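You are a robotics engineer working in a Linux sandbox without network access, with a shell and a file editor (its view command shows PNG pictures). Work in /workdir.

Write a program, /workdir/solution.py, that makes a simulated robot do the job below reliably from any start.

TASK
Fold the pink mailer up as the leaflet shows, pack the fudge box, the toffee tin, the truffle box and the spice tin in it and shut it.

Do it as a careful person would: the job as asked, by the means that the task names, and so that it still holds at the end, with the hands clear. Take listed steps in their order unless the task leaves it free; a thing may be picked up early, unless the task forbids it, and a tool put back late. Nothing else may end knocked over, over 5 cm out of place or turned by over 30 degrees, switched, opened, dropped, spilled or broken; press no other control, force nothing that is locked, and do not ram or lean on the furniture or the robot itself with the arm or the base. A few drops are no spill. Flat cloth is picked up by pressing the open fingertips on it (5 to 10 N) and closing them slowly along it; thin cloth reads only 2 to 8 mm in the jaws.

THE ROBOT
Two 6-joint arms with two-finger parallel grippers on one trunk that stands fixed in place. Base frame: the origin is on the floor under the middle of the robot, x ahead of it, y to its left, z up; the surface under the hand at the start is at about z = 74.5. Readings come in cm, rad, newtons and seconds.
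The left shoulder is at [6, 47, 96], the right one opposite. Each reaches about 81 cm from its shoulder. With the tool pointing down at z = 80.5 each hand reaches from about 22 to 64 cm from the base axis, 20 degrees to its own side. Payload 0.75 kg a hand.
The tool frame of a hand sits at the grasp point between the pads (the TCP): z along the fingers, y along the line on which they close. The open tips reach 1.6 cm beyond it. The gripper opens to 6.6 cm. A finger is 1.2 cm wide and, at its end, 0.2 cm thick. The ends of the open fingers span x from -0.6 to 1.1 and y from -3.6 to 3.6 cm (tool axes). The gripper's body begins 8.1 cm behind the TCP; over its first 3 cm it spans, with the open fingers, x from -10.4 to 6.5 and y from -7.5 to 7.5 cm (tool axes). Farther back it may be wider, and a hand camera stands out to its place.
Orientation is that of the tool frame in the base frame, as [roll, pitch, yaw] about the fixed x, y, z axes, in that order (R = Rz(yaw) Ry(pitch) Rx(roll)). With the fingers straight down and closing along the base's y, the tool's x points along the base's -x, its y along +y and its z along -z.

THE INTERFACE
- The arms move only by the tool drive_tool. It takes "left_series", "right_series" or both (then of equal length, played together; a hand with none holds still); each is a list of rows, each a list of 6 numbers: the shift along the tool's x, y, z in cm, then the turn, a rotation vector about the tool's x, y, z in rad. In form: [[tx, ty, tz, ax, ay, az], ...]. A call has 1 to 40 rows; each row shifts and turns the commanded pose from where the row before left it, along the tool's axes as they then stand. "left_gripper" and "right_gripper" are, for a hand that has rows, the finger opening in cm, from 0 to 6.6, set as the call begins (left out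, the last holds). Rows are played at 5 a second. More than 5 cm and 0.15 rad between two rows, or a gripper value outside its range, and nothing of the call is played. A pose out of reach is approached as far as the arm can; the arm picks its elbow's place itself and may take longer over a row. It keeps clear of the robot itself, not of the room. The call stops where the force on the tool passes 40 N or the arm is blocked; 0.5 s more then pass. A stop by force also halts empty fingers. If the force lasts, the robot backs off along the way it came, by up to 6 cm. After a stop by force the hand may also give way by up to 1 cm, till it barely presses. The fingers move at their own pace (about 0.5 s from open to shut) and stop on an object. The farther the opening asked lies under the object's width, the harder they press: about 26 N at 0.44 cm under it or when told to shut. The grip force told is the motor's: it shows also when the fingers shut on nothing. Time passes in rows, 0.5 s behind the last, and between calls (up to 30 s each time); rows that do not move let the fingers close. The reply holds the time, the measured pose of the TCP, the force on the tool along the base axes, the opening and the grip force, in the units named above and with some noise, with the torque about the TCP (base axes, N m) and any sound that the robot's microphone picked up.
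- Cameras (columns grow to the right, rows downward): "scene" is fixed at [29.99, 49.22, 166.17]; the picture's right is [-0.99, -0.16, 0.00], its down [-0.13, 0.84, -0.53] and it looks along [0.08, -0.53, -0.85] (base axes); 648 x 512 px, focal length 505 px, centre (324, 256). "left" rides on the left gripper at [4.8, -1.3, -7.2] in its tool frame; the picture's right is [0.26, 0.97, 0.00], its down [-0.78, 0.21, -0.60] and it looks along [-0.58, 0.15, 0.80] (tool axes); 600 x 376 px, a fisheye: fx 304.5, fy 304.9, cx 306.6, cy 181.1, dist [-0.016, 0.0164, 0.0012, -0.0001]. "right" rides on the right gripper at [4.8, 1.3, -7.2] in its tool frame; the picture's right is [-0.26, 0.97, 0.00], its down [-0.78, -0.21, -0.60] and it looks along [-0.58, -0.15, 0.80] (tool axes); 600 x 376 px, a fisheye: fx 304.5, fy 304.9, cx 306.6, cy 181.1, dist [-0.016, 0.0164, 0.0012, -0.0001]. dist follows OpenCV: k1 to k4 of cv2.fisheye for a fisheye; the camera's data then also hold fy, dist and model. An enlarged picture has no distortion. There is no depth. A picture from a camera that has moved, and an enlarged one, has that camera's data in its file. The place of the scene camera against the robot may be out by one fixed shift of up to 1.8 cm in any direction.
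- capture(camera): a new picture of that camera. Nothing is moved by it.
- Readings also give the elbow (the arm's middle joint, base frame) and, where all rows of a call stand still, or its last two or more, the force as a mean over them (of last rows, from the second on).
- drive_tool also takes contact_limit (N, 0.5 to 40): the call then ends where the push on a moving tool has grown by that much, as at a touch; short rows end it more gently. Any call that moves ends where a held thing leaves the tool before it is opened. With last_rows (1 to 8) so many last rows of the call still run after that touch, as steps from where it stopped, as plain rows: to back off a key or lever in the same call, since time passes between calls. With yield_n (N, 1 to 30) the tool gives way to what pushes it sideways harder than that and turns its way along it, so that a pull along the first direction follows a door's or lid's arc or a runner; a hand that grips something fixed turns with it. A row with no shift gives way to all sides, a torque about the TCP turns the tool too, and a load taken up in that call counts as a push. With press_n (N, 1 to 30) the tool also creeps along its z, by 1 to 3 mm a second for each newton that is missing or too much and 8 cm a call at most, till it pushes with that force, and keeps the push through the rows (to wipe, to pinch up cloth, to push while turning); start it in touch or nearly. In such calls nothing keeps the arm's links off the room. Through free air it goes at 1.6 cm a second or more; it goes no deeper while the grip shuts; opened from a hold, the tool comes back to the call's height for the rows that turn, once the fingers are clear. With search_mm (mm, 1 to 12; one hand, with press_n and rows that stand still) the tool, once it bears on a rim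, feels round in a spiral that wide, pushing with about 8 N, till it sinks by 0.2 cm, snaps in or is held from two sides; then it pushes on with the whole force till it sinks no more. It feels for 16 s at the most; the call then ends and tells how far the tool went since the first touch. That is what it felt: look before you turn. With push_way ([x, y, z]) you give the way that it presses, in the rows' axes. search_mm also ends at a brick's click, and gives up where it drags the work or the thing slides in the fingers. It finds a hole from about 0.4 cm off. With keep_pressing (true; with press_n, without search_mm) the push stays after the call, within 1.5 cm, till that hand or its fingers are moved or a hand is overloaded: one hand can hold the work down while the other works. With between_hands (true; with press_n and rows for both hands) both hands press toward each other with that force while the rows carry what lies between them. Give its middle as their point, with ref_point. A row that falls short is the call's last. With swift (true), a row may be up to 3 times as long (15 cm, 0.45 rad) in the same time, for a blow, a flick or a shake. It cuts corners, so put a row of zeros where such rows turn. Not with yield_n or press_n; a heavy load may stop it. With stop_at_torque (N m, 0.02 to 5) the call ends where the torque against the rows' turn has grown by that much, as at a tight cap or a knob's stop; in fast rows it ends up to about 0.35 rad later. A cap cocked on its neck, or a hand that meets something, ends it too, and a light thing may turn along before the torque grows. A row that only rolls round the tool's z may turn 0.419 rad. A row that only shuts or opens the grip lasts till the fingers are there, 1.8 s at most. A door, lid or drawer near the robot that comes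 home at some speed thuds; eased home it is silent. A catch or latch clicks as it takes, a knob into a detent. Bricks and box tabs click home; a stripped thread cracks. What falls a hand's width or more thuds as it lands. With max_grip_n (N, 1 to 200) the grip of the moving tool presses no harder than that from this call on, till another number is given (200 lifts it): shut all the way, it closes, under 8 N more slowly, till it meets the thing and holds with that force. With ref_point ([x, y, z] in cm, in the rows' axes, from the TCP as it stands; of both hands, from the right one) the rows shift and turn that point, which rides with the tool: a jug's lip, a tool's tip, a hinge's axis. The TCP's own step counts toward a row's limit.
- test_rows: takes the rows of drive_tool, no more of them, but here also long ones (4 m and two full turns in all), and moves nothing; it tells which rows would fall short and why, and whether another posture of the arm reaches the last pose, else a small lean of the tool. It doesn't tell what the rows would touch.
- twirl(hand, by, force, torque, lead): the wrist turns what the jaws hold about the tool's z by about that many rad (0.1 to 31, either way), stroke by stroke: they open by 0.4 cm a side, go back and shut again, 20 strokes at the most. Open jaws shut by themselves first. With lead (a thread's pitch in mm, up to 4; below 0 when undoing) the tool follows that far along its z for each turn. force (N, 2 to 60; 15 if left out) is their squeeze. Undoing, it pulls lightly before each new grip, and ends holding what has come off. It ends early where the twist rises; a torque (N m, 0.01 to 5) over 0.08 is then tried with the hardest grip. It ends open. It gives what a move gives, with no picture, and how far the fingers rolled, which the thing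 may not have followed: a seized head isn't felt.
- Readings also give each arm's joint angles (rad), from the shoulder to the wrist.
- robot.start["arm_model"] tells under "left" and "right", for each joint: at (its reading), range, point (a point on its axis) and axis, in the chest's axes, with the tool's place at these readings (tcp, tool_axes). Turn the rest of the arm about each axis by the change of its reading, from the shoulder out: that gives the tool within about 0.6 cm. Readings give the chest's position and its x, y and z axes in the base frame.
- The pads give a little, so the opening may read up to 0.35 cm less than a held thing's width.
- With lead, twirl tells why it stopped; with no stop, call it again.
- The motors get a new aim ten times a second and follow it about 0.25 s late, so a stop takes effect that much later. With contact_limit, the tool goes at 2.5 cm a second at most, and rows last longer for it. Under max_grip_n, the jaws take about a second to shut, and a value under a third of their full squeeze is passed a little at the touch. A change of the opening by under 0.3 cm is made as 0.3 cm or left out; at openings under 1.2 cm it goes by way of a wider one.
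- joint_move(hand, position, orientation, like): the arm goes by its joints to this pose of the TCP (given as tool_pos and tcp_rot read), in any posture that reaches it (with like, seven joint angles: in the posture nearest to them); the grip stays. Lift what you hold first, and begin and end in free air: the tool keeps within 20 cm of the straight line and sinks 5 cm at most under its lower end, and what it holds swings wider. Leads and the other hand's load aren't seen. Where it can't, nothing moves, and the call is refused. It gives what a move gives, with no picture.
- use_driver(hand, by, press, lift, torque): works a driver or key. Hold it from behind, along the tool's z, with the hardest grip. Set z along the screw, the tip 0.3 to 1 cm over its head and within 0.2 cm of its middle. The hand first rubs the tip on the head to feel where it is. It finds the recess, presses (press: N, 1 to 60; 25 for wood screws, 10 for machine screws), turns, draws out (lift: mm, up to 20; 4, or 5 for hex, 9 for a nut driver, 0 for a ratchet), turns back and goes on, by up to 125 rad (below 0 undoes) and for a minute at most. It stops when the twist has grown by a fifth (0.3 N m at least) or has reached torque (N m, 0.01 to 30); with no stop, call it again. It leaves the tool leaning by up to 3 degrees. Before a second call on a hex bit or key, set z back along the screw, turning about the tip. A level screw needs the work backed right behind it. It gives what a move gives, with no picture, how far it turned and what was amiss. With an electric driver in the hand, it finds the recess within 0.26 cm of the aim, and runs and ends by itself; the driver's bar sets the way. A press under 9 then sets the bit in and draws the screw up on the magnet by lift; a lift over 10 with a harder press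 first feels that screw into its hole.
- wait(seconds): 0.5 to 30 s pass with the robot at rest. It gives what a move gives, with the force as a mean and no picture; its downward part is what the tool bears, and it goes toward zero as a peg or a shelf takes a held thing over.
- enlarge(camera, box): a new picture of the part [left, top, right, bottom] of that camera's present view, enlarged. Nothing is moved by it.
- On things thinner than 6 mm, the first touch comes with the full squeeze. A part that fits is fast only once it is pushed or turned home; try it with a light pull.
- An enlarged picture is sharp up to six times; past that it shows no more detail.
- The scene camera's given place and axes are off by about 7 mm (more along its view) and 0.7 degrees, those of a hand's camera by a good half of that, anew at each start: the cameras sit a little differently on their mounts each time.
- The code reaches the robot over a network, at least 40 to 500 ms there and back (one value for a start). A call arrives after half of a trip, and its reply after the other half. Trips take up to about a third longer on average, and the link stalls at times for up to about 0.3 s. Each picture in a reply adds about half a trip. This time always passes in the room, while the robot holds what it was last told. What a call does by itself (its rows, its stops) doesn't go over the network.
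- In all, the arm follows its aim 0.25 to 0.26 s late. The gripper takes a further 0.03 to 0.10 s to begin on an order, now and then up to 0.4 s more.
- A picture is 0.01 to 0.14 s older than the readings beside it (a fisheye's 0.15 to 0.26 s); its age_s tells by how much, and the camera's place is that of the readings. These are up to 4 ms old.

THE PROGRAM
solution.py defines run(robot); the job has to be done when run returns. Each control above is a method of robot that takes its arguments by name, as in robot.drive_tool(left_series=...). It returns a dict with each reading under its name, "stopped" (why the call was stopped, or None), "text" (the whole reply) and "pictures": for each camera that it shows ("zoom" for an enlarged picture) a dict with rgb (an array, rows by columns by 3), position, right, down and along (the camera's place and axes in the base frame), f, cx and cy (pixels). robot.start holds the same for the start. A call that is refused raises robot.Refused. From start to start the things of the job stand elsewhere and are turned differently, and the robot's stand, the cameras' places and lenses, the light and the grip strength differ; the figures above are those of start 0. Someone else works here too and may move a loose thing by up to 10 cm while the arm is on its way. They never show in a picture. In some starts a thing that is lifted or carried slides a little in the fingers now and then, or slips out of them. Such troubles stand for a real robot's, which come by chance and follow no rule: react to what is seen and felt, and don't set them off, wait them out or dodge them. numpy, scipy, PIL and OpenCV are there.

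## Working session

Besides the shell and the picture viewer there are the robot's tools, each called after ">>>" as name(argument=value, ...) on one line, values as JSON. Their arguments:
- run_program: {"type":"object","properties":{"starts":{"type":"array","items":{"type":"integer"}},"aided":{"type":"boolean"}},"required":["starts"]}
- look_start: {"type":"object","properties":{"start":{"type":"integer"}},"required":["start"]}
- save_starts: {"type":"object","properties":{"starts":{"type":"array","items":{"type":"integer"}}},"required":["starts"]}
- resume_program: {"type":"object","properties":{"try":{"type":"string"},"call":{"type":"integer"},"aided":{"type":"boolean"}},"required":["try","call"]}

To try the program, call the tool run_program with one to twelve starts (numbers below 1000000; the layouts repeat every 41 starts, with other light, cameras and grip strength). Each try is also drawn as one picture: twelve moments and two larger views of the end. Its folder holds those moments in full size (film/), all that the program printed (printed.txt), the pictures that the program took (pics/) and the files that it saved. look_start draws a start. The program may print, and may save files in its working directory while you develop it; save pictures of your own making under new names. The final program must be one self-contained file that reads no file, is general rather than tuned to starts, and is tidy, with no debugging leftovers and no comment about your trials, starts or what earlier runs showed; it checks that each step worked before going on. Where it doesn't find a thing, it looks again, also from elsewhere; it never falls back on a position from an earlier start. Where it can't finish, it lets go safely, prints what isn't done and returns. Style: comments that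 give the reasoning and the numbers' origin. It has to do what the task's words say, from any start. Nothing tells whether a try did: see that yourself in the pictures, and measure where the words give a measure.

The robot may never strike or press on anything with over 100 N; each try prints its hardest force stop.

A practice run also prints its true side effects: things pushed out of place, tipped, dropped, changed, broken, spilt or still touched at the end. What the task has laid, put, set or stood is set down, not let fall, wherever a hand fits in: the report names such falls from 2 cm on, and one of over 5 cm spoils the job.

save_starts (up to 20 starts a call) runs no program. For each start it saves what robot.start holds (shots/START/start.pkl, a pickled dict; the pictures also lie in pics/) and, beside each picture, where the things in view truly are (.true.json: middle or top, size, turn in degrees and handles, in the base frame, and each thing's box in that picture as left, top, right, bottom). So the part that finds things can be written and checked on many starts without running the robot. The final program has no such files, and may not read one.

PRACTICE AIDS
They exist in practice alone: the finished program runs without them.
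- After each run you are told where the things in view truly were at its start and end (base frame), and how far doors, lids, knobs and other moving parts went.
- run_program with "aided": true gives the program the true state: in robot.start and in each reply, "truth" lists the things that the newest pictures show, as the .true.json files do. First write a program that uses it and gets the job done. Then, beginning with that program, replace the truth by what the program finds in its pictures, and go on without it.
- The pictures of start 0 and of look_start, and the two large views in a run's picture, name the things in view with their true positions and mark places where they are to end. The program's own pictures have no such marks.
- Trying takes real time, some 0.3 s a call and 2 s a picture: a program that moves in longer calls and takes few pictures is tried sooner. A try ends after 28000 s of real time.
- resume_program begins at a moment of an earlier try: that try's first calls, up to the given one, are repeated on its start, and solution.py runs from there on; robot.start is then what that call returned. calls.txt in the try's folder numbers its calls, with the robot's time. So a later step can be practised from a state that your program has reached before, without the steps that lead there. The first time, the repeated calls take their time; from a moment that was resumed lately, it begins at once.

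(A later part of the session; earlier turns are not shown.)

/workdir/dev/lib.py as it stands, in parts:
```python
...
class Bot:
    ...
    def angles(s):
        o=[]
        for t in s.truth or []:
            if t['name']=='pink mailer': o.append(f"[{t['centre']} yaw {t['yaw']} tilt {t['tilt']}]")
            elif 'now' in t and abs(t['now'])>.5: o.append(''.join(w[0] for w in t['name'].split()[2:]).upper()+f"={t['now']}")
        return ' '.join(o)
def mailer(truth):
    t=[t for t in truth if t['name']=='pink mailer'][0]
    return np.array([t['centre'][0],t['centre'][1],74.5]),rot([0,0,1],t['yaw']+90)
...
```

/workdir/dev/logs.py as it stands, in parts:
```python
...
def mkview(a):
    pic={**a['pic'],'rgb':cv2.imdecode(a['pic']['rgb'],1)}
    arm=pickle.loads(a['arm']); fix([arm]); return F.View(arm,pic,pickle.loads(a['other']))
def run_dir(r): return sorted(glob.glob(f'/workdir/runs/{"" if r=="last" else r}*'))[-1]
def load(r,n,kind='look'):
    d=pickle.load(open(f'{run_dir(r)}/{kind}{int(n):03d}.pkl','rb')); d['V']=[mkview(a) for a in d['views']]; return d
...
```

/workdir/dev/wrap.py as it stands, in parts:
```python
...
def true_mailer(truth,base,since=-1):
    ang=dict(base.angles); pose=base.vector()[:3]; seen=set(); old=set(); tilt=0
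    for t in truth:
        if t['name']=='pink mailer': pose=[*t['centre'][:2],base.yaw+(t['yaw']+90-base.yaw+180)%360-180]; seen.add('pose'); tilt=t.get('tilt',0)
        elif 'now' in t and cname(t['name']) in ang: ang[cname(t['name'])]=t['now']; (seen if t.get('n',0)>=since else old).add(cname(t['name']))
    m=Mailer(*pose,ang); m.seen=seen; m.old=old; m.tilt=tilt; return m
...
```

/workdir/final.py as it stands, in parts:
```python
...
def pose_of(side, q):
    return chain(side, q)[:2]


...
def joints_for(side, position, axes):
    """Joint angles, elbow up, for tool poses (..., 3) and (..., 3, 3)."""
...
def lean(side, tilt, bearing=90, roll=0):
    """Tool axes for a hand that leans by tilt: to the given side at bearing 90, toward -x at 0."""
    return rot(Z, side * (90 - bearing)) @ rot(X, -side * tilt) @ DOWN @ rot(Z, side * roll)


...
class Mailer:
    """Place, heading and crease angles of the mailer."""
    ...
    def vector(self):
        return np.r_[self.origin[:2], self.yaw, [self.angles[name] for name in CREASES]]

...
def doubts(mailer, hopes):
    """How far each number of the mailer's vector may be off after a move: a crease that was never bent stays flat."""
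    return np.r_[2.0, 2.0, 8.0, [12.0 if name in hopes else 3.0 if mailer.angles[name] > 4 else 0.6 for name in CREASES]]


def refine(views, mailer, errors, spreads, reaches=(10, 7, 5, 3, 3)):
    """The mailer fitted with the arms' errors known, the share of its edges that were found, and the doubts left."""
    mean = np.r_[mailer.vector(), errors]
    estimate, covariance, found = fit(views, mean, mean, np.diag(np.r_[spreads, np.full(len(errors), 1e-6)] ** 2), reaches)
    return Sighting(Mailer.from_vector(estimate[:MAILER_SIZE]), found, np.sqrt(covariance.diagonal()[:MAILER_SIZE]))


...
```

```bash
cd /workdir; cat dev/wrap.py; cat tools/stub.sh tools/build.sh; cat dev/pry2.py; cat dev/logs.py; nproc; free -g
```

```text
"""development wrapper: logging, truth, resume, dry runs"""
import sys,os,re,pickle,time,traceback,importlib.util,shutil,numpy as np,cv2
sys.path.insert(0,'/workdir')
import final as F
from final import X,Y,Z,Mailer
np.set_printoptions(precision=1,suppress=True,linewidth=200)
LONG={'outer wall':'outer','wall top':'top','inner wall':'inner','lid wing':'wing','front wall':'front','back wall':'back','tuck flap':'flap'}
def cname(n):
    n=n[12:]
    if n in LONG or n=='lid': return LONG.get(n,n)
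    s,_,r=n.partition(' '); return s+' '+LONG.get(r,r)
AB={n:(n[0].upper()+{'outer':'O','top':'T','inner':'I','back ear':'B','front ear':'F','wing':'W'}[n.split(' ',1)[1]] if ' ' in n else n) for n in F.CREASES}
def true_mailer(truth,base,since=-1):
    ang=dict(base.angles); pose=base.vector()[:3]; seen=set(); old=set(); tilt=0
    for t in truth:
        if t['name']=='pink mailer': pose=[*t['centre'][:2],base.yaw+(t['yaw']+90-base.yaw+180)%360-180]; seen.add('pose'); tilt=t.get('tilt',0)
        elif 'now' in t and cname(t['name']) in ang: ang[cname(t['name'])]=t['now']; (seen if t.get('n',0)>=since else old).add(cname(t['name']))
    m=Mailer(*pose,ang); m.seen=seen; m.old=old; m.tilt=tilt; return m
def fmt(m,ref=None,by=2.5):
    s=f"[{m.origin[0]:.1f},{m.origin[1]:.1f},{m.yaw:.0f}{' TILT%d'%m.tilt if getattr(m,'tilt',0) else ''}] "
    return s+' '.join(f"{AB[n]}={a:.0f}{'' if n in getattr(m,'seen',[n]) else '~' if n in getattr(m,'old',[]) else '?'}" for n,a in m.angles.items() if (abs(a)>2 if ref is None else abs(a-ref.angles[n])>by))
class Proxy:
    def __init__(s,robot):
        s.r=robot; s.start=robot.start; s.Refused=getattr(robot,'Refused',None); s.n=0; s.known={}; s.last={'clock':robot.start['clock']}; s.note(robot.start)
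    def note(s,r):
        for t in r.get('truth') or []: s.known[t['name']]=dict(t,n=s.n)
    @property
    def truth(s): return list(s.known.values())
    def __getattr__(s,name):
        def call(**k):
            r=getattr(s.r,name)(**k); s.n+=1; s.last={'clock':r.get('clock',s.last['clock'])}; s.note(r)
            if name not in('capture','enlarge'):
                s.F={h:np.array(r[h+'_wrist_force']) for h in('left','right') if h+'_wrist_force' in r}
                for h,sd in(('left',1),('right',-1)):
                    if h+'_joint angles' in r and r[h+'_joint angles'][5]<0: print('   FLIPPED',s.n,h)
                extra=[l for l in r['text'].split('\n') if l and not re.match(r'(stops so far|clock|left_|right_|chest|left joints|right joints)',l)]
                if extra: print('   NOTE',s.n,[x[:100] for x in extra])
            return r
        return call
class Dev(F.Job):
    ZOOM=True; NOPEEK={'turn_to','withdraw','recover'}; PEEK=(); FORCES=False; CAM=None; TRUTH=False; DRY=False; STOP=None; LOOKS=999; VERBOSE=False; ITEMS_TRUE=True
    def save(s):
        if not s.DRY: pickle.dump((s.robot.n,{k:v for k,v in s.__dict__.items() if k not in('robot','whys')},s.robot.last,s.robot.known),open(f"/workdir/dev/st/{s.robot.last['clock']}_{os.getpid()}.pkl",'wb'))
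    def log(s,kind,**k):
        if not s.DRY: pickle.dump(k,open(f'{kind}{s.robot.n:03d}.pkl','wb'))
    def view(s,arm):
        if s.DRY: return F.Camera(arm,arm.measured)
        v=super().view(arm); v.args=dict(arm=pickle.dumps(arm),other=pickle.dumps(s.other(arm)),pic={'rgb':cv2.imencode('.png',v.rgb)[1]}); s.recent=getattr(s,'recent',[])[-13:]+[v.args]; return v
    def calibrate(s):
        if s.DRY: s.mailer=s.robot.r.mailer; s.room.note_leaflet(s.mailer); return
        super().calibrate(); s.log('cal',views=s.recent,truth=s.robot.start.get('truth')); s.recent=[]
        print('calibrated',s.robot.n,s.robot.last['clock'],s.mailer.vector()[:3],fmt(true_mailer(s.robot.start.get('truth') or [],s.mailer)))
        for a in s.arms: print('  ',np.degrees(a.errors[:6]),a.errors[6:9],'lag',(a.lag*1e3).astype(int).tolist())
    def anchor(s,arm):
        if s.DRY: return
        b=(arm.measured-arm.commanded)*1e3; super().anchor(arm); print('   anchor',arm.name,b.astype(int),((arm.measured-arm.commanded)*1e3).astype(int))
    def true_items(s,items):
        T=s.robot.known
        for i in items:
            t=T[i.name]; i.top=np.array(t['centre'])+Z*i.size[2]/2; i.yaw=t['yaw']
    def scan(s,items):
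        if s.DRY: return s.true_items(items)
        s.recent=[]
        try: super().scan(items)
        finally: s.log('survey',views=s.recent,truth=s.robot.truth)
        if s.robot.truth: print('scan',len(s.recent),*[i.top[:2]-s.robot.known[i.name]['centre'][:2] for i in items if i.name in s.robot.known])
    def find_item(s,item):
        if s.DRY: return s.true_items([item])
        s.recent=[]; b=item.top.copy()
        try: super().find_item(item)
        finally: s.log('item',views=s.recent,truth=s.robot.truth,name=item.name)
        print(f' found {item.name} {len(s.recent)}',item.top-b,item.name in s.robot.known and item.top[:2]-s.robot.known[item.name]['centre'][:2],end=' ')
    def pick(s,arm,item):
        if s.DRY: s.attempt=1; s.view=lambda arm:None; O=F.Overview; F.Overview=lambda *a:type('o',(),{'find':lambda *a:(0,0,0)})()
        s.recent=[]; b=item.top.copy()
        try: super().pick(arm,item)
        finally:
            if s.DRY: F.Overview=O; del s.view
            else: s.log('hover',views=s.recent,truth=s.robot.truth,name=item.name); print('hover',item.top[:2]-b[:2],arm.opening,end=' ')
    def zoom(s,P,rad):
        c=s.scene; q=(P-c['position'])@np.c_[c['right'],c['down'],c['along']]; x,y=np.array([c['cx'],c['cy']])+c['f']*q[:2]/q[2]; w=rad*c['f']/q[2]
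        s.robot.enlarge(camera='scene',box=[int(v) for v in(max(0,x-1.26*w),max(0,y-w),min(648,x+1.26*w),min(512,y+w))])
    def interpret(s,views,errors):
        if s.DRY:
            s.mailer=s.mailer.folded(s.hopes); return F.Sighting(s.mailer,1,np.zeros(3))
        t0=time.process_time(); S=super().interpret(views,errors); m=S.mailer; s.dt=time.process_time()-t0
        T=true_mailer(s.robot.truth,m,s.free_since)
        s.log('look',views=[v.args for v in views],before=s.mailer,hopes=s.hopes,errors=errors,truth=T,raw=s.robot.truth,items=pickle.dumps(s.room))
        tail=f"| {S.found:.2f}"+''.join(f' ±{AB[n]}{d:.0f}' for n,d in zip(F.CREASES,S.doubts[3:]) if d>3.5 and not n.endswith(('top','inner')))
        if not s.robot.truth: print(f" {s.robot.n} t{s.robot.last['clock']:.0f}",fmt(m,s.mailer),tail); return S
        for n in T.old:
            if n in s.hopes or abs(m.angles[n]-T.angles[n])<9 or abs(m.angles[n]-s.mailer.angles[n])<6: T.angles[n]=m.angles[n]
        bad=' '.join(f"{AB[n]}={a:.0f}/{T.angles[n]:.0f}" for n,a in m.angles.items() if abs(a-T.angles[n])>(9 if n.endswith(('top','inner')) else 5)); d=m.vector()[:3]-T.vector()[:3]
        print(f" {s.robot.n} t{s.robot.last['clock']:.0f}",fmt(T,s.mailer,5),tail,d if (np.abs(d)>(.45,.45,2)).any() else '',bad and 'VIS '+bad)
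        if not s.TRUTH or not(bad or (np.abs(d)>(.7,.7,3)).any()): return S
        return F.Sighting(F.refine(views,T,errors,np.r_[.3,.3,1,[.5 if n in T.seen else 5 for n in F.CREASES]],(5,3,3)).mailer,1,np.zeros(3))
    def look(s,holder=None):
        s.free_since=s.robot.n; super().look(holder); s.recent=[]
        if holder is None:
            s.save(); Dev.LOOKS-=1
            if Dev.LOOKS<=0: raise SystemExit
    def plan(s,*a,**k):
        p=super().plan(*a,**k); s.costs=getattr(s,'costs',[])+[f'{p.arm.name[0]}{p.cost:.1f}']
        s.whys=getattr(s,'whys',[])[-6:]+[(p.stroke,(p,a[2],k.get('bare',4),k.get('beside')))]
        return p
    def approach(s,strokes,park=False):
        for st,why in getattr(s,'whys',[]):
            if s.VERBOSE and why[0].cost>s.VERBOSE and any(st is x for x in strokes.values()): s.explain(*why)
        super().approach(strokes,park)
    def begin(s,plan):
        if plan.cost>20:
            for st,why in s.whys:
                if why[0].cost>15: s.explain(*why)
        super().begin(plan)
    def explain(s,p,shapes,bare,beside):
        st=p.stroke; arm=p.arm; q=F.joints_for(arm.side,*s.mailer.tool_pose(st.points,st.axes,st.tips)); o=s.other(arm); R=[]
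        oq=F.joints_for(o.side,*p.holder.pose(s.mailer,0)) if p.holder else beside if beside is not None else F.joints_for(o.side,*s.parking(o)); ob,orr=F.arm_balls(o.side,oq[None],0)
        for i in range(len(q)):
            c,r=F.arm_balls(arm.side,q[i:i+1],st.grips[i]); own=np.r_[F.hand_balls(arm.side,st.grips[i])[:,:3],np.full((6,3),99)]
            card=s.mailer.folded(shapes[min(i,len(shapes)-1)]).gap(c)[0]+9*(np.linalg.norm(own-st.tips[i],axis=1)<bare)-r; fx=s.fixed_gap(arm,q[i:i+1],c)[0]-r; m=np.minimum(q[i]-F.JOINT_LOW,F.JOINT_HIGH-q[i])
            R.append((card.min(),card.argmin(),fx.min(),fx.argmin(),12*m.min(),m.argmin()+1,F.ball_gap(c,r,ob[0],orr)[0],0))
        R=np.array(R); print('    ?',arm.name,*[f'{n} {R[:,j].min():.1f}@{R[:,j].argmin()}/{R[R[:,j].argmin(),j+1]:.0f}' for n,j in(('card',0),('fixed',2),('joint',4),('other',6))],p.holder and f'hold {p.holder.points[0]} {s.rate(o,[p.holder],shapes,2.2,2)[0]}')
    def until(s,done,move,failure,tries=5):
        def logged():
            s.costs=[]
            s.ops=[]
            try: move()
            except F.Setback:
                if s.DRY: print('   at',[f.name for f in traceback.extract_tb(sys.exc_info()[2])][1:]); 
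                raise
            finally: print(s.ops[0] if s.ops else move.__name__,s.attempt,*s.costs,end=': ')
        super().until(done,logged,failure,tries)
    def play(s,paths,*a,**k):
        r=super().play(paths,*a,**k); stack=[f.name for f in traceback.extract_stack()]
        if not s.DRY and 'travel' not in stack and stack.count('play')==1 and any(n in stack for n in s.PEEK) and not(s.NOPEEK&set(stack)): s.peek(stack[-2],paths)
        return r
    def peek(s,tag,arms,rad=14):
        c=s.scene; P=s.mailer.to_base((0,0,4)); q=(P-c['position'])@np.c_[c['right'],c['down'],c['along']]; x,y=np.array([c['cx'],c['cy']])+c['f']*q[:2]/q[2]; w=rad*c['f']/q[2]
        if not s.CAM: pass
        elif s.CAM=='scene': s.robot.enlarge(camera='scene',box=[int(v) for v in(max(0,x-1.26*w),max(0,y-w),min(648,x+1.26*w),min(512,y+w))])
        else:
            a=list(arms)[-1]; s.robot.enlarge(camera=a.name,box=[110,70,500,314]) if s.CAM=='hand' else s.robot.capture(camera=a.name)
        T=true_mailer([t for t in s.robot.truth if t['n']>=s.robot.n-1],s.mailer)
        print('    ',s.robot.n,tag,*[f"{a.name[0]}{s.mailer.axes.T@(a.pose()[0]+a.pose()[1]@F.tip()-s.mailer.origin)}g{a.opening:.1f}" for a in arms],fmt(T,s.mailer),*[f'{a.name[0]}F{s.robot.F[a.name].round()} lag{((a.measured-a.commanded)*1e3).astype(int)}' for a in arms if s.FORCES])
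def named(n):
    def op(s,*a,**k):
        s.ops=getattr(s,'ops',[])+[n]; return getattr(F.Job,n)(s,*a,**k)
    setattr(Dev,n,op)
for n in 'pry tilt drag bend_front_plan fold_ear lift_side turn lock_at_slab lock_second_side pack_item fold_wings fold_flap lead_wings_in tuck_flap press_lid'.split(): named(n)
def fix(job):
    for a in getattr(job,'arms',job):
        a.__dict__.setdefault('adrift',False)
        if not hasattr(a,'lens'):
            c=pickle.load(open('/workdir/shots/5/start.pkl','rb'))['pictures'][a.name]; a.lens={'size':(376,600),**{k:c[k] for k in('f','fy','cx','cy','dist')}}
def main(robot,cls=None,then=None,**config):
    cls=cls or Dev
    for k,v in config.items(): setattr(Dev,k,v)
    p=Proxy(robot)
    if robot.start['clock']>0:
        D='/workdir/dev/st/'; C=[pickle.load(open(D+f,'rb')) for f in os.listdir(D) if abs(robot.start['clock']-float(f.split('_')[0]))<3]
        dist=lambda c:sum(np.abs(c[1][h].measured-F.joints_for(sd,np.array(robot.start[h+'_tool_pos']),F.Rotation.from_euler('xyz',robot.start[h+'_tcp_rot']).as_matrix())).sum() for h,sd in(('left',1),('right',-1)))+.01*abs(c[2]['clock']-robot.start['clock'])
        c=min(C,key=dist); job=cls.__new__(cls); job.__dict__.update(c[1]); job.robot=p; p.n=c[0]; job.room.__dict__.setdefault('in_hand',None); [i.__dict__.setdefault('tint',j.tint) for i,j in zip(job.room.items,F.items_to_pack())]; fix(job); p.known={**(c[3] if len(c)>3 else {}),**{k:dict(v,n=p.n) for k,v in p.known.items()}}; print('resumed',c[0],round(dist(c),3),job.stage,fmt(job.mailer))
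    else: job=cls(p); job.stage='calibrate'; job.scene={k:v for k,v in robot.start['pictures']['scene'].items() if k!='rgb'}
    if not Dev.DRY: shutil.copy('/workdir/final.py','final_used.txt')
    S=F.Job.STAGES
    try:
        if then: return then(job)
        for stage in S[S.index(job.stage):]:
            job.stage=stage
            if stage!='calibrate': job.save()
            if stage==Dev.STOP: break
            getattr(job,stage)()
        print('END',p.n,p.last['clock'])
    except SystemExit: pass
    except (F.GiveUp,F.Setback) as e: print('GAVE UP',e); job.recover()
    return job
#!/bin/bash
# usage: stub.sh "config kwargs"
cd /workdir; tools/build.sh
cat > solution.py <<EOF
import sys; sys.path.insert(0,'/workdir/dev')
for m in ('final','wrap'): sys.modules.pop(m,None)
from wrap import *
def run(robot): main(robot,$1)
EOF
#!/bin/bash
cd /workdir; cat src/[0-9]_*.py > final.py
from wrap import *
from final import *
def lift_edge(self,arm,stroke,span,height,over=.55,pre=.004,inw=1.1,grip=4.5,pre2=.004,keep=True):
    out=self.mailer.axes@(arm.side*Y); S=SHOULDER_DOWN; log=[]
    def corner(q,g=None):
        p,R=pose_of(arm.side,q); t=stroke.tips[0].copy()
        if g is not None: t[1]=np.sign(t[1])*(g/2+.06)
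        return (p+R@t-self.mailer.origin)@self.mailer.axes
    def note(tag):
        c=corner(arm.q,arm.opening); T=true_mailer(self.robot.truth,self.mailer); log.append(f"{tag} {abs(c[1])-abs(stroke.points[1][1])+.7:.2f},{c[2]:.2f} g{arm.opening:.1f} F{arm.force:.0f}")
    self.follow({arm:stroke},1); note('air')
    lead=arm.commanded-arm.measured
    sinking=(corner(arm.q)[2]-corner(arm.q+1e-3*S)[2])/1e-3
    self.play({arm:arm.commanded+arm.errors[:6]+np.outer(np.linspace(.25,1,4),S)*(corner(arm.q)[2]+over)/sinking},raw=True); note('touch')
    position,axes=arm.pose(); slack=lead[1]
    inward=np.linspace(arm.q,joints_for(arm.side,position-inw*out,axes),4)
    self.play({arm:inward+(lead if keep else slack*S)+pre*S},{arm:1.6},hold=3,raw=True,max_grip_n=grip); note('in')
    lead=(arm.commanded-arm.measured)*(1-S)
    self.play({arm:[arm.q+lead+(slack+pre2)*S]},hold=0,raw=True); note('set')
    lead=(arm.commanded-arm.measured)*(1-S)+(slack-SHOULDER_PLAY)*S
    (position,axes),rise=arm.pose(),np.linspace(0,height,int(height/.35)+1)[:,None]
    arc=joints_for(arm.side,position+1.15*rise*Z-(span-np.sqrt(span**2-rise**2))*out,axes)
    self.play({arm:np.r_[[arm.q+.015*S],arc]+lead},hold=0,raw=True); note('up')
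    self.robot.capture(camera=arm.name); T=true_mailer(self.robot.truth,self.mailer); log.append('RIM %.1f'%card_point(on_side(arm.side,'inner'),T.angles,(0,21.35*arm.side,0))[2])
    position,axes=arm.pose()
    self.play({arm:arm.line([(position+1.5*(out+Z),axes)],1)},{arm:OPEN},hold=0,max_grip_n=200)
    print('   ',' | '.join(log))
def trial(job,arm,variants,height=2.2):
    for kw in variants:
        kw=dict(kw); job.attempt=kw.pop('style',0); print(arm.name,job.attempt,kw)
        try:
            plan=job.pry_plan(arm,0,21.35,5,chain_of(arm.side,(20,10,10)),[(0,-3),(0,0),(0,3)])
            if kw is not None and getattr(job,'held',None) is not arm: job.begin(plan); job.held=arm
            else: job.approach({arm:plan.stroke})
            lift_edge(job,arm,plan.stroke[:2],9,height,**kw)
        except Setback as e: print('   ',str(e)[:60]); job.recover(); job.held=None
    job.withdraw(job.arms,up=4); job.held=None
from wrap import *
from show import *
import glob
def mkview(a):
    pic={**a['pic'],'rgb':cv2.imdecode(a['pic']['rgb'],1)}
    arm=pickle.loads(a['arm']); fix([arm]); return F.View(arm,pic,pickle.loads(a['other']))
def run_dir(r): return sorted(glob.glob(f'/workdir/runs/{"" if r=="last" else r}*'))[-1]
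def load(r,n,kind='look'):
    d=pickle.load(open(f'{run_dir(r)}/{kind}{int(n):03d}.pkl','rb')); d['V']=[mkview(a) for a in d['views']]; return d
if __name__=='__main__':
    ims=[]
    for n in sys.argv[3:]:
        d=load(sys.argv[1],n); m,f,_=F.interpret(d['V'],d['before'],d['hopes'],d['errors'],False); print(n,fmt(m),round(f,2),'| truth',fmt(d['truth']))
        ims+=[overlay(v,m) for v in d['V']]
    sheet(ims,2,sc=float(sys.argv[2]))
2
               total        used        free      shared  buff/cache   available
Mem:               3           0           3           0           0           3
Swap:              0           0           0
```

```bash
cd /workdir; for r in 125_start3 125_start12 127_start5 123_start5; do echo $r; ls -l --time-style=full-iso runs/$r | awk '{print $7,$9}' | sort | sed -n '2p;$p'; ls -l --time-style=full-iso runs/$r/look*.pkl | awk '{print $7,$9}' | sed -n '1p;$p'; done; cat runs/129_start12/printed.txt | cut -c1-220; cat dev/show.py | head -30
```

```text
125_start3
00:00:00.000000000 calls.txt
14:43:37.133719249 film
14:24:46.733143739 runs/125_start3/look047.pkl
14:43:14.520580489 runs/125_start3/look369.pkl
125_start12
00:00:00.000000000 calls.txt
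14:40:55.537713343 film
14:24:47.360331161 runs/125_start12/look045.pkl
14:40:26.637327186 runs/125_start12/look366.pkl
127_start5
00:00:00.000000000 calls.txt
15:17:22.829793286 film
15:15:39.355543508 runs/127_start5/look436.pkl
15:16:55.793349212 runs/127_start5/look464.pkl
123_start5
00:00:00.000000000 calls.txt
13:55:39.781614084 film
13:40:02.121739624 runs/123_start5/look081.pkl
13:55:20.223452981 runs/123_start5/look324.pkl
resumed 213 0.006 raise_sides [34.3,4.5,14] front=36 back=37 lid=8 LB=81 LF=78 RB=86 RF=82 RW=-3
left 0 {}
    air 0.48,0.99 g6.6 F11 | touch 0.93,-0.18 g6.6 F19 | in 0.35,-0.19 g5.8 F35 | set -0.39,-0.19 g5.4 F16 | up -0.95,2.56 g4.9 F11 | RIM 2.8
left 0 {'pre': 0}
    air 0.50,0.77 g6.6 F10 | touch 0.78,-0.20 g6.6 F12 | in -0.47,-0.14 g5.2 F20 | set -0.46,-0.14 g5.2 F19 | up -1.15,2.78 g4.9 F11 | RIM 2.9
left 0 {'pre': 0.008, 'pre2': 0.007}
   NOTE 235 ['stopped in row 6 (left hand): the force on the tool passed its limit at 40 N (the readings are from ']
    stopped in row 6 (left hand): the force on the tool passed i
left 0 {'keep': False, 'pre': 0.01, 'pre2': 0.007, 'over': 0.9}
   NOTE 245 ['stopped in row 6 (left hand): the force on the tool passed its limit at 40 N (the readings are from ']
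    stopped in row 6 (left hand): the force on the tool passed i
left 0 {'inw': 0.6}
    air 0.74,0.59 g6.6 F7 | touch 1.03,-0.18 g6.6 F16 | in -0.48,-0.08 g4.1 F9 | set -0.55,-0.17 g3.5 F13 | up -1.07,2.54 g3.0 F9 | RIM 2.8
left 1 {}
    air 0.66,0.54 g6.6 F11 | touch 0.87,-0.22 g6.5 F13 | in -0.57,-0.21 g4.7 F18 | set -0.58,-0.21 g4.7 F16 | up -1.13,2.62 g4.4 F10 | RIM 2.9
left 2 {}
    air 0.77,0.71 g6.6 F9 | touch 1.00,-0.19 g6.6 F17 | in 0.07,-0.20 g5.8 F28 | set 0.03,-0.20 g5.8 F25 | up -1.15,2.61 g4.5 F13 | RIM 2.8
left 0 {'grip': 6}
    air 0.76,0.58 g6.6 F12 | touch 1.06,-0.19 g6.6 F16 | in -0.69,-0.16 g4.4 F15 | set -0.70,-0.19 g4.1 F17 | up -1.52,2.81 g3.1 F12 | RIM 3.0
left 0 {'inw': 1.5, 'pre': 0.002}
    air 0.80,0.63 g6.6 F11 | touch 1.04,-0.18 g6.6 F17 | in -0.77,-0.18 g5.0 F19 | set -0.77,-0.21 g5.0 F21 | up -2.21,3.11 g3.8 F8 | RIM 0.1
right 0 {}
    air 0.31,1.05 g6.6 F15 | touch 0.32,0.35 g6.5 F17 | in -1.99,0.47 g3.9 F15 | set -2.84,0.76 g2.1 F6 | up -3.34,3.42 g1.5 F8 | RIM -0.0
right 0 {'pre': 0}
    air 0.39,0.98 g6.6 F16 | touch 0.38,0.36 g6.6 F16 | in -2.17,0.80 g3.6 F15 | set -3.08,1.01 g1.8 F4 | up -3.31,3.39 g1.5 F9 | RIM -0.0
right 0 {'pre': 0.008, 'pre2': 0.007}
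    air 0.37,1.03 g6.6 F14 | touch 0.36,0.35 g6.5 F19 | in -2.37,0.51 g3.1 F13 | set -3.02,0.40 g1.6 F11 | up -3.19,2.73 g1.6 F8 | RIM -0.0
right 0 {'keep': False, 'pre': 0.01, 'pre2': 0.007, 'over': 0.9}
    air 0.32,0.83 g6.6 F16 | touch 0.30,0.35 g6.6 F21 | in -1.75,0.44 g3.9 F17 | set -2.97,0.48 g1.9 F15 | up -3.37,3.10 g1.6 F7 | RIM -0.0
import cv2, numpy as np
def overlay(view,mailer,sc=1,col=None):
    im=np.ascontiguousarray(view.rgb[:,:,::-1]).copy(); im[~view.free]=im[~view.free]//2+np.uint8([60,0,0])
    im=cv2.resize(im,None,fx=sc,fy=sc,interpolation=cv2.INTER_CUBIC)
    e=view.edges(mailer)
    for p,b in zip(e.pixels,e.bare): cv2.circle(im,tuple(int(x) for x in((p+.5)*sc-.5)*4),4,col or((0,160,0) if b else (255,0,0)),-1,cv2.LINE_AA,2)
    return im
def sheet(ims,cols,name='/workdir/pics/a.png',sc=1):
    h=max(a.shape[0] for a in ims); w=max(a.shape[1] for a in ims)
    ims=[np.pad(a,((0,h-a.shape[0]),(0,w-a.shape[1]),(0,0))) for a in ims]+[np.zeros((h,w,3),np.uint8)]*(-len(ims)%cols)
    im=np.vstack([np.hstack(ims[i:i+cols]) for i in range(0,len(ims),cols)])
    cv2.imwrite(name,cv2.resize(im,None,fx=sc,fy=sc,interpolation=cv2.INTER_AREA))
```

```bash
cd /workdir; cat tools/dry.py; cat tools/py; time (tools/py tools/dry.py 5 > /tmp/dry.txt 2>&1); cut -c1-200 /tmp/dry.txt | tail -30; cat runs/123_start5/calls.txt | sed -n '1,6p;80,100p' | cut -c1-160
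```

```text
import sys,json,glob,pickle,time; from wrap import *
class Mock:
    Refused=ZeroDivisionError
    def __init__(s,k):
        s.start=pickle.load(open(f'/workdir/shots/{k}/start.pkl','rb')); T={}
        for f in glob.glob(f'/workdir/shots/{k}/pics/*.true.json'):
            d=json.load(open(f)); d=d if isinstance(d,list) else d.get('things',d)
            for t in d: T[t['name']]=t
        s.start['truth']=list(T.values()); s.mailer=true_mailer(s.start['truth'],Mailer(0,0,0)); s.clock=0
        s.pose={h:(np.array(s.start[h+'_tool_pos']),F.Rotation.from_euler('xyz',s.start[h+'_tcp_rot']).as_matrix()) for h in('left','right')}; s.g=dict(left=6.6,right=6.6); s.job=None
    def reply(s):
        r=dict(clock=round(s.clock,1),stopped=None,text='')
        for h,(p,R) in s.pose.items(): r[h+'_wrist_force']=[0,0,0]; r[h+'_joint angles']=np.insert(F.joints_for(1 if h=='left' else -1,p,R)*([-1,1,1,-1,1,-1] if h=='left' else 1),2,0); r[h+'_tool_pos']=p; r[h+'_tcp_rot']=F.Rotation.from_matrix(R).as_euler('xyz'); r[h+'_opening']=max(s.g[h],s.width[h])
        return r
    width=dict(left=.25,right=.25)
    def drive_tool(s,**k):
        for h in s.pose:
            for row in k.get(h+'_series',[]):
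                assert np.linalg.norm(row[:3])<5 and np.linalg.norm(row[3:])<.15
                p,R=s.pose[h]; s.pose[h]=(p+R@row[:3],R@F.matrix_of(row[3:])); n=len(k[h+'_series'])
            s.g[h]=k.get(h+'_gripper',s.g[h])
        s.clock+=n*.2+.8; return s.reply()
    def joint_move(s,**k): return s.reply()
class D(Dev):
    def check_load(s,arm,item): pass
for k in sys.argv[1:]:
    t=time.time(); print('==',k); main(Mock(int(k)),D,DRY=True,VERBOSE=2.5,STOP=os.environ.get("STOP")); print(f' cpu {time.time()-t:.0f}')
#!/bin/bash
cd /workdir; PYTHONPATH=/workdir/dev:$PYTHONPATH python3 "$@"
== 5
pry 0 l1.1 l0.5 r1.2 r0.7: tilt 1 l1.1 r1.2 r0.6: drag 0: pry 0 l0.4 l0.2 r0.5 r0.2: tilt 1 l0.4 r0.5 r0.3: bend_front_plan 2 l0.6 r0.7: fold_ear 0 l0.4: fold_ear 0 l0.4: fold_ear 0 r0.5: fold_ear 0 r
 cpu 37
1 1.4 s drive_tool
2 1.6 s capture
3 2.1 s capture
4 5.4 s drive_tool
5 5.6 s capture
6 6.0 s capture
80 130.8 s capture
81 131.2 s capture
82 136.9 s drive_tool
83 139.1 s drive_tool
84 140.1 s drive_tool
85 141.7 s drive_tool
86 143.4 s drive_tool
87 145.0 s drive_tool
88 145.9 s drive_tool
89 149.0 s drive_tool
90 150.3 s drive_tool
91 152.0 s drive_tool
92 153.6 s drive_tool
93 155.3 s drive_tool
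94 157.0 s drive_tool
95 158.1 s drive_tool
96 160.3 s drive_tool
97 161.7 s drive_tool
98 163.2 s drive_tool
99 170.2 s drive_tool
100 170.4 s capture
real	0m37.419s
user	0m36.512s
sys	0m0.925s
```

```bash
cd /workdir; for r in runs/11[4-9]* runs/12*; do echo -n "$r $(ls $r/look*.pkl 2>/dev/null | wc -l); "; done; echo; cut -c1-230 runs/125_start12/printed.txt | grep -v NOTE | head -50
```

```text
runs/114_start5 15; runs/115_start5 12; runs/116_start5 2; runs/117_start5 0; runs/118_start5 8; runs/119_start5 12; runs/120_start5 15; runs/121_start5 3; runs/122_start5 1; runs/123_start5 28; runs/124_start5 14; runs/125_start12 31; runs/125_start3 34; runs/126_start5 7; runs/127_start5 4; runs/128_start12 2; runs/129_start12 0; 
calibrated 19 36.0 [26.   0.4  1.2] [26.0,0.0,1] 
   [-0.7  0.5  0.   2.4 -0.7 -3.3] [-0.7  0.1  0.6] lag [[-3, -13, -6, -12, -2, -4], [4, 17, 9, -5, 2, 9]]
   [-0.4  0.1 -0.5  2.2  0.4  3.3] [ 0.3 -0.3  0.2] lag [[-3, -13, -4, 9, -2, -14], [2, 16, 7, 9, 6, -1]]
pry 0 l1.4 l0.4 r1.3 r0.5:  45 t89 [25.9,0.0,1] RW=25 | 0.69  
tilt 1 l1.4 l0.5 r1.3:  58 t125 [25.0,0.1,-1] back=43~ lid=8 RW=-4 | 0.75 [ 0.2  0.5 -0.2] 
drag 0:  65 t144 [34.6,3.2,0]  | 0.71 [-0.   0.6 -0.4] 
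pry 0 l0.4 l0.2 r0.5 r0.2:  85 t186 [34.6,3.1,0]  | 0.62 [-0.1  0.6 -0.2] 
pry 1 l0.4 l0.3 r0.6 r0.3:  105 t232 [34.6,3.0,1]  | 0.70 [-0.1  0.5 -0.4] 
pry 2 l0.4 l0.2 r0.5 r0.2:  125 t276 [34.5,2.9,1] LF=9 | 0.68 [-0.1  0.5 -0.3] 
tilt 3 l0.4 r0.5 r0.2:  137 t305 [34.5,2.9,1] front=9 LF=23 | 0.61 [ 0.   0.5 -0. ] 
bend_front_plan 4 l1.0 r0.9: Trying again: an arm fell short
   anchor left [ -7  -5  -9 -15   9   0] [-2  0 -3 -3  2 -2]
   anchor right [  5   5 -14   2   8   9] [2 5 0 0 1 1]
 149 t330 [35.9,3.3,8]  | 0.73  
bend_front_plan 5 l0.8 r0.5:  157 t358 [35.2,4.2,17] front=42 | 0.71  
fold_ear 0 l0.5:  165 t384 [35.3,4.3,16] LB=80 | 0.63 [-0.3  0.5 -0.1] 
fold_ear 0 l0.8: Trying again: an arm fell short
 176 t410 [35.0,3.0,16]  | 0.36  VIS LF=36/23
fold_ear 1 l0.9:    anchor left [ -4  -5   0  -1  -2 -13] [-3  2  0 -2 -2  2]
   anchor right [ 22   1   9   0 -10 -16] [ 4  1  9  0 -4  1]
 186 t441 [34.3,3.2,16] front=37 LF=77 | 0.42 ±LF12  VIS LF=31/77
fold_ear 0 r0.5:  194 t467 [34.2,3.3,16] RB=86 | 0.64  
fold_ear 0 r0.4: Trying again: stopped in row 7 (left hand): the force on the tool passed its limit at 41 N (the readings are from after the stop); the commanded pose is now the measured one
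 205 t490 [34.4,3.8,15]  | 0.66  
fold_ear 1 r0.4:  213 t513 [34.4,4.1,15] RF=82 | 0.70  
lift_side 0 l0.3:  233 t556 [34.4,3.8,15]  | 0.65 [-0.   0.6 -1.3] 
 236 t562 [34.4,3.8,15]  | 0.67 [-0.1  0.6 -1. ] 
lift_side 1 l0.3:  256 t607 [34.4,3.6,14]  | 0.66 [-0.   0.6 -0.7] 
 259 t614 [34.4,3.6,14]  | 0.67 [-0.   0.6 -0.5] 
lift_side 2 l0.2: Trying again: stopped in row 5 (left hand): the force on the tool passed its limit at 40 N (the readings are from after the stop); the commanded pose is now the measured one
 272 t642 [34.4,3.6,14]  | 0.67 [ 0.   0.6 -0.8] 
 275 t647 [34.4,3.6,14]  | 0.65 [ 0.   0.5 -0.8] 
lift_side 3 l0.3:  295 t690 [34.5,3.3,14]  | 0.67 [-0.   0.6 -1.1] 
 298 t697 [34.5,3.3,14]  | 0.67 [-0.   0.6 -0.9] 
lift_side 4 l0.3:  318 t742 [34.5,3.1,13]  | 0.63 [ 0.1  0.6 -0.4] 
 321 t748 [34.5,3.1,13]  | 0.64 [ 0.   0.6 -0.2] 
lift_side 5 l0.2:  341 t794 [34.6,3.0,13] LT=6 | 0.67 [-0.   0.5 -0.7] 
 344 t798 [34.6,3.0,13] LT=6 | 0.63 [-0.1  0.5 -0.7] 
lift_side 6 l1.1:  352 t828 [34.8,2.4,13] front=31 back=32 LO=24 LT=47 LI=20 | 0.52 [-0.1  0.5 -0.7] 
 355 t833 [34.8,2.4,13] front=31 back=32 LO=24 LT=47 LI=20 | 0.51 [-0.   0.5 -0.6] VIS LT=36/47 LI=30/20
lift_side 7 l1.1:  363 t863 [34.8,2.4,13] LO=30 | 0.52 [-0.1  0.6 -0.8] 
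 366 t868 [34.8,2.4,13] LO=30 | 0.50 [-0.1  0.5 -0.8] 
GAVE UP a side wall does not come up
```

```bash
cd /workdir; cut -c1-230 runs/125_start3/printed.txt | grep -v NOTE | head -60
```

```text
calibrated 21 37.5 [ 34.9   2.5 -14.7] [35.2,2.4,-15] 
   [ 0.3 -0.3  0.4 -0.7  0.6 -1.1] [ 0.  -0.   0.2] lag [[-3, -12, -5, 0, -4, -8], [1, 21, 6, 6, 5, -1]]
   [-0.2 -0.3  0.5  1.7 -0.5 -3.9] [0.2 0.5 0.1] lag [[-3, -11, -5, 8, 0, -6], [0, 21, 6, 8, 9, -3]]
pry 0 l1.9 l0.5 r1.3 r0.6:  47 t87 [35.1,2.4,-15] RW=22 | 0.66  VIS RW=10/22
tilt 1 l1.8 l0.5 r1.3:  60 t122 [34.6,2.7,-16] back=50 RW=-3 | 0.67  
drag 0:  67 t142 [35.7,0.4,-3]  | 0.78  
pry 0 l0.4 l0.2 r0.5 r0.2:  87 t187 [35.8,0.4,-3] LF=28 | 0.71  
tilt 1 l0.4 r0.5 r0.3:  99 t218 [35.8,0.4,-3] front=10 | 0.72  
bend_front_plan 2 l0.6 r0.7:  107 t246 [36.1,0.5,-5] front=46 | 0.73  
fold_ear 0 l0.5:  115 t272 [36.1,0.4,-5] LB=81 | 0.73 [-0.5  0.3 -0.7] 
fold_ear 0 l0.4:  123 t297 [36.2,0.4,-5] front=38 LF=80 | 0.40  
 126 t303 [36.2,0.4,-5] front=38 LF=80 | 0.41  
fold_ear 0 r0.5:  134 t332 [36.2,0.5,-5] RB=78 | 0.68  
fold_ear 0 r0.8:  142 t357 [36.4,0.7,-5] RF=81 | 0.39  
 145 t364 [36.4,0.7,-5] RF=81 | 0.40  
 148 t373 [36.4,0.7,-5] RF=81 | 0.40  
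lift_side 0 l0.2:  168 t419 [36.4,0.7,-6] LT=9 | 0.71 [-0.6  0.3 -0. ] 
 171 t423 [36.4,0.7,-6] LT=9 | 0.73 [-0.6  0.3  0. ] 
lift_side 1 l0.5:  179 t452 [36.5,0.5,-6] LO=54 LT=13 | 0.70 [-0.5  0.2  0. ] 
 182 t457 [36.5,0.5,-6] LO=54 LT=13 | 0.72 [-0.5  0.2  0. ] 
lift_side 0 r0.2:  202 t502 [36.5,0.7,-6] LT=13 LI=4 | 0.64 [-0.5  0.1 -0.6] 
 205 t512 [36.5,0.7,-6] LT=13 LI=4 | 0.66  
lift_side 1 r0.2:  226 t561 [36.5,0.7,-6] LT=13 LI=4 RT=12 | 0.61  
 229 t566 [36.5,0.7,-6] LT=13 LI=4 RT=12 | 0.62  
lift_side 2 r0.5:  237 t594 [36.7,0.9,-6] LT=13 LI=4 RO=53 RT=18 | 0.60 [-0.5  0.1  0.4] VIS RT=7/18 RI=18/5
turn 0:  247 t625 [34.0,-1.2,-175] front=46 back=48 RW=3 | 0.65  VIS RW=-3/3
 254 t650 [25.5,-0.7,-178] LF=86 RF=86 | 0.65  VIS LF=75/86 RF=81/86
 268 t684 [23.2,-0.6,-180 TILT1] LO=60 LT=37 LI=66 LB=87 RB=86 | 0.63  VIS LO=54/60 LT=85/37 LI=13/66 LB=81/87 RB=80/86
turn 0 r0.3:  275 t702 [32.2,-1.0,-179 TILT2] front=51 back=48 LO=55 LB=81 LF=80 RB=78 | 0.14 [ -3.1   1.7 -32.5] VIS front=31/51 back=94/48 LB=87/81 LF=87/80 RB=89/78
 281 t724 [25.0,-0.1,-179] LF=86 | 0.59  
lock_at_slab 1 r0.3: Trying again: stopped in row 16 (right hand): the force on the tool passed its limit at 40 N (the readings are from after the stop); the commanded pose is now the measured one
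 298 t763 [32.1,0.1,-176] front=52 back=55 | 0.63  VIS back=49/55
 304 t784 [25.0,-0.5,-179] LF=86 | 0.59  
lock_at_slab 2 r0.3: Trying again: stopped in row 16 (right hand): the force on the tool passed its limit at 40 N (the readings are from after the stop); the commanded pose is now the measured one
 321 t822 [32.4,0.7,-173] front=52 back=55 | 0.64  VIS LT=23/36 LI=83/66
 327 t842 [25.1,-0.3,-179] LF=86 | 0.58  
lock_at_slab 3 r0.3: Trying again: stopped in row 2 (right hand): the force on the tool passed its limit at 42 N (the readings are from after the stop); the commanded pose is now the measured one
 345 t881 [32.3,0.2,-174] front=57 back=55 | 0.70  VIS back=50/55 LT=4/36 LI=101/66
 351 t901 [25.3,-0.6,-178] LF=86 | 0.59  VIS LF=78/86
lock_at_slab 4 r0.3: Trying again: stopped in row 1 (right hand): the force on the tool passed its limit at 41 N (the readings are from after the stop); the commanded pose is now the measured one
 369 t939 [31.7,0.1,-173] front=52 back=50 LF=80 | 0.64  VIS LT=27/36 LI=80/66
GAVE UP the first side wall does not lock
```

```bash
cd /workdir; cat > dev/calcheck.py <<'EOF'
from logs import *
np.set_printoptions(precision=2)
def allviews(run,maxn):
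    D=run_dir(run); c=sorted(glob.glob(D+'/cal*.pkl'))[0]; d=pickle.load(open(c,'rb')); T=true_mailer(d['truth'],Mailer(0,0,0))
    S=[([mkview(a) for a in d['views']],T)]
    for f in sorted(glob.glob(D+'/look*.pkl')):
        n=int(f[-7:-4])
        if n>maxn: break
        d=load(run,n); S.append((d['V'][-2:],d['truth'])); err=d['errors']
    return S,err
run=sys.argv[1]; S,err=allviews(run,int(sys.argv[2]))
def show(e): 
    for k in (0,12): print('   ',np.degrees(e[k:k+6]),e[k+6:k+9],np.degrees(e[k+9:k+12]))
print('calibrated'); show(err)
e=err.copy(); P=np.diag(np.r_[F.ARM_ERRORS,F.ARM_ERRORS]**2); mean=np.zeros(24); N=F.MAILER_SIZE
for i,(V,T) in enumerate(S):
    C=np.zeros((N+24,N+24)); C[N:,N:]=P; C[:N,:N]=np.diag(np.r_[.04,.04,.4,[.3 if abs(T.angles[n])<2 else 2 for n in F.CREASES]]**2)
    est,cov,found=F.fit(V,np.r_[T.vector(),e],np.r_[T.vector(),mean],C,(14,10,7,5,3,3)); e=mean=est[N:]; P=cov[N:,N:]
    if i==0: print('with truth, cal views',found); show(e)
print('all views'); show(e)
for name,ee in(('cal',err),('all',e)):
    print(name,np.array([(F.refine(V,T,ee,F.doubts(T,{})).mailer.vector()-T.vector())[:3] for V,T in S]).T)
for side,k in((1,0),(-1,12)):
    for p,R in(((35,22*side,76),F.lean(side,20)),((35,0,76),F.DOWN),((45,12*side,78),F.lean(side,40))):
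        q=F.joints_for(side,np.array(p,float),R); print(side,p,'tip cal-all',F.pose_of(side,q+err[k:k+6])[0]-F.pose_of(side,q+e[k:k+6])[0])
EOF
time tools/py dev/calcheck.py 125_start12 165; tools/py dev/calcheck.py 125_start3 115
```

```text
calibrated
    [-0.66  0.54  0.04  2.43 -0.65 -3.32] [-0.73  0.14  0.6 ] [-0.29  0.41 -0.04]
    [-0.36  0.14 -0.52  2.23  0.37  3.32] [ 0.25 -0.27  0.24] [ 0.06 -0.16  0.11]
with truth, cal views 0.7189290077202575
    [-0.96  0.6  -0.25  2.46 -0.68 -3.4 ] [-0.74  0.14  0.76] [-0.3   0.39 -0.06]
    [-0.66 -0.07 -0.15  2.3   0.39  3.08] [ 0.25 -0.32  0.12] [ 0.   -0.11  0.11]
all views
    [-0.97  0.19  0.07  2.31 -0.82 -3.48] [-0.68  0.17  0.93] [-0.26  0.22 -0.07]
    [-0.75 -0.08 -0.11  2.19  0.43  3.11] [ 0.29 -0.36  0.08] [ 0.04 -0.14  0.11]
cal [[-0.01  0.19  0.2  -0.01 -0.1  -0.1  -0.02  0.02 -0.02 -0.08 -0.29]
 [ 0.36  0.4   0.48  0.61  0.58  0.5   0.52  0.49  0.34  0.45  0.52]
 [ 0.22  0.22 -0.24 -0.37 -0.17 -0.4  -0.21  0.05 -0.6  -0.47 -0.1 ]]
all [[-0.01  0.09  0.14  0.03 -0.02 -0.02  0.05  0.06 -0.01 -0.11 -0.19]
 [-0.03 -0.05  0.05  0.09  0.12  0.04  0.06  0.05 -0.09  0.02 -0.01]
 [ 0.19  0.34 -0.17 -0.27 -0.01 -0.22 -0.02  0.17 -0.44 -0.39 -0.04]]
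1 (35, 22, 76) tip cal-all [-0.01  0.23 -0.23]
1 (35, 0, 76) tip cal-all [ 0.21  0.32 -0.32]
1 (45, 12, 78) tip cal-all [ 0.04  0.27 -0.3 ]
-1 (35, -22, 76) tip cal-all [ 0.05  0.33 -0.01]
-1 (35, 0, 76) tip cal-all [-0.24  0.35 -0.02]
-1 (45, -12, 78) tip cal-all [-0.05  0.36 -0.  ]
calibrated
    [ 0.3  -0.26  0.36 -0.69  0.56 -1.09] [ 0.01 -0.02  0.17] [ 0.06  0.07 -0.02]
    [-0.17 -0.3   0.45  1.69 -0.47 -3.94] [0.2  0.45 0.07] [ 0.32  0.29 -0.12]
with truth, cal views 0.7723516433816101
    [ 0.39 -0.1  -0.04 -0.64  0.64 -1.01] [-0.02 -0.02  0.26] [ 0.03  0.1  -0.02]
    [-0.43 -0.22  0.24  1.62 -0.41 -4.12] [0.2  0.44 0.07] [ 0.35  0.3  -0.13]
all views
    [ 0.4   0.03 -0.14 -0.78  0.63 -0.99] [ 0.   -0.01  0.21] [ 0.03  0.05 -0.02]
    [-0.55 -0.38  0.46  1.78 -0.46 -4.29] [0.2  0.41 0.13] [ 0.28  0.35 -0.12]
cal [[-0.28 -0.3  -0.26 -0.23 -0.3  -0.3  -0.26 -0.52]
 [ 0.11  0.09  0.17  0.16  0.13  0.08  0.08  0.28]
 [ 0.34  0.61  0.51 -0.1   0.09  0.12  0.02 -0.72]]
all [[-0.03 -0.03 -0.01  0.06 -0.03 -0.02  0.   -0.17]
 [-0.04 -0.08  0.05  0.01  0.03  0.01 -0.03  0.16]
 [ 0.29  0.57  0.55 -0.13  0.03  0.05 -0.05 -0.69]]
1 (35, 22, 76) tip cal-all [-0.27  0.12  0.02]
1 (35, 0, 76) tip cal-all [-0.14  0.1   0.04]
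1 (45, 12, 78) tip cal-all [-0.25  0.07  0.01]
-1 (35, -22, 76) tip cal-all [-0.18  0.17 -0.05]
-1 (35, 0, 76) tip cal-all [-0.3   0.16 -0.07]
-1 (45, -12, 78) tip cal-all [-0.25  0.24 -0.08]
real	0m2.998s
user	0m4.414s
sys	0m0.225s
```

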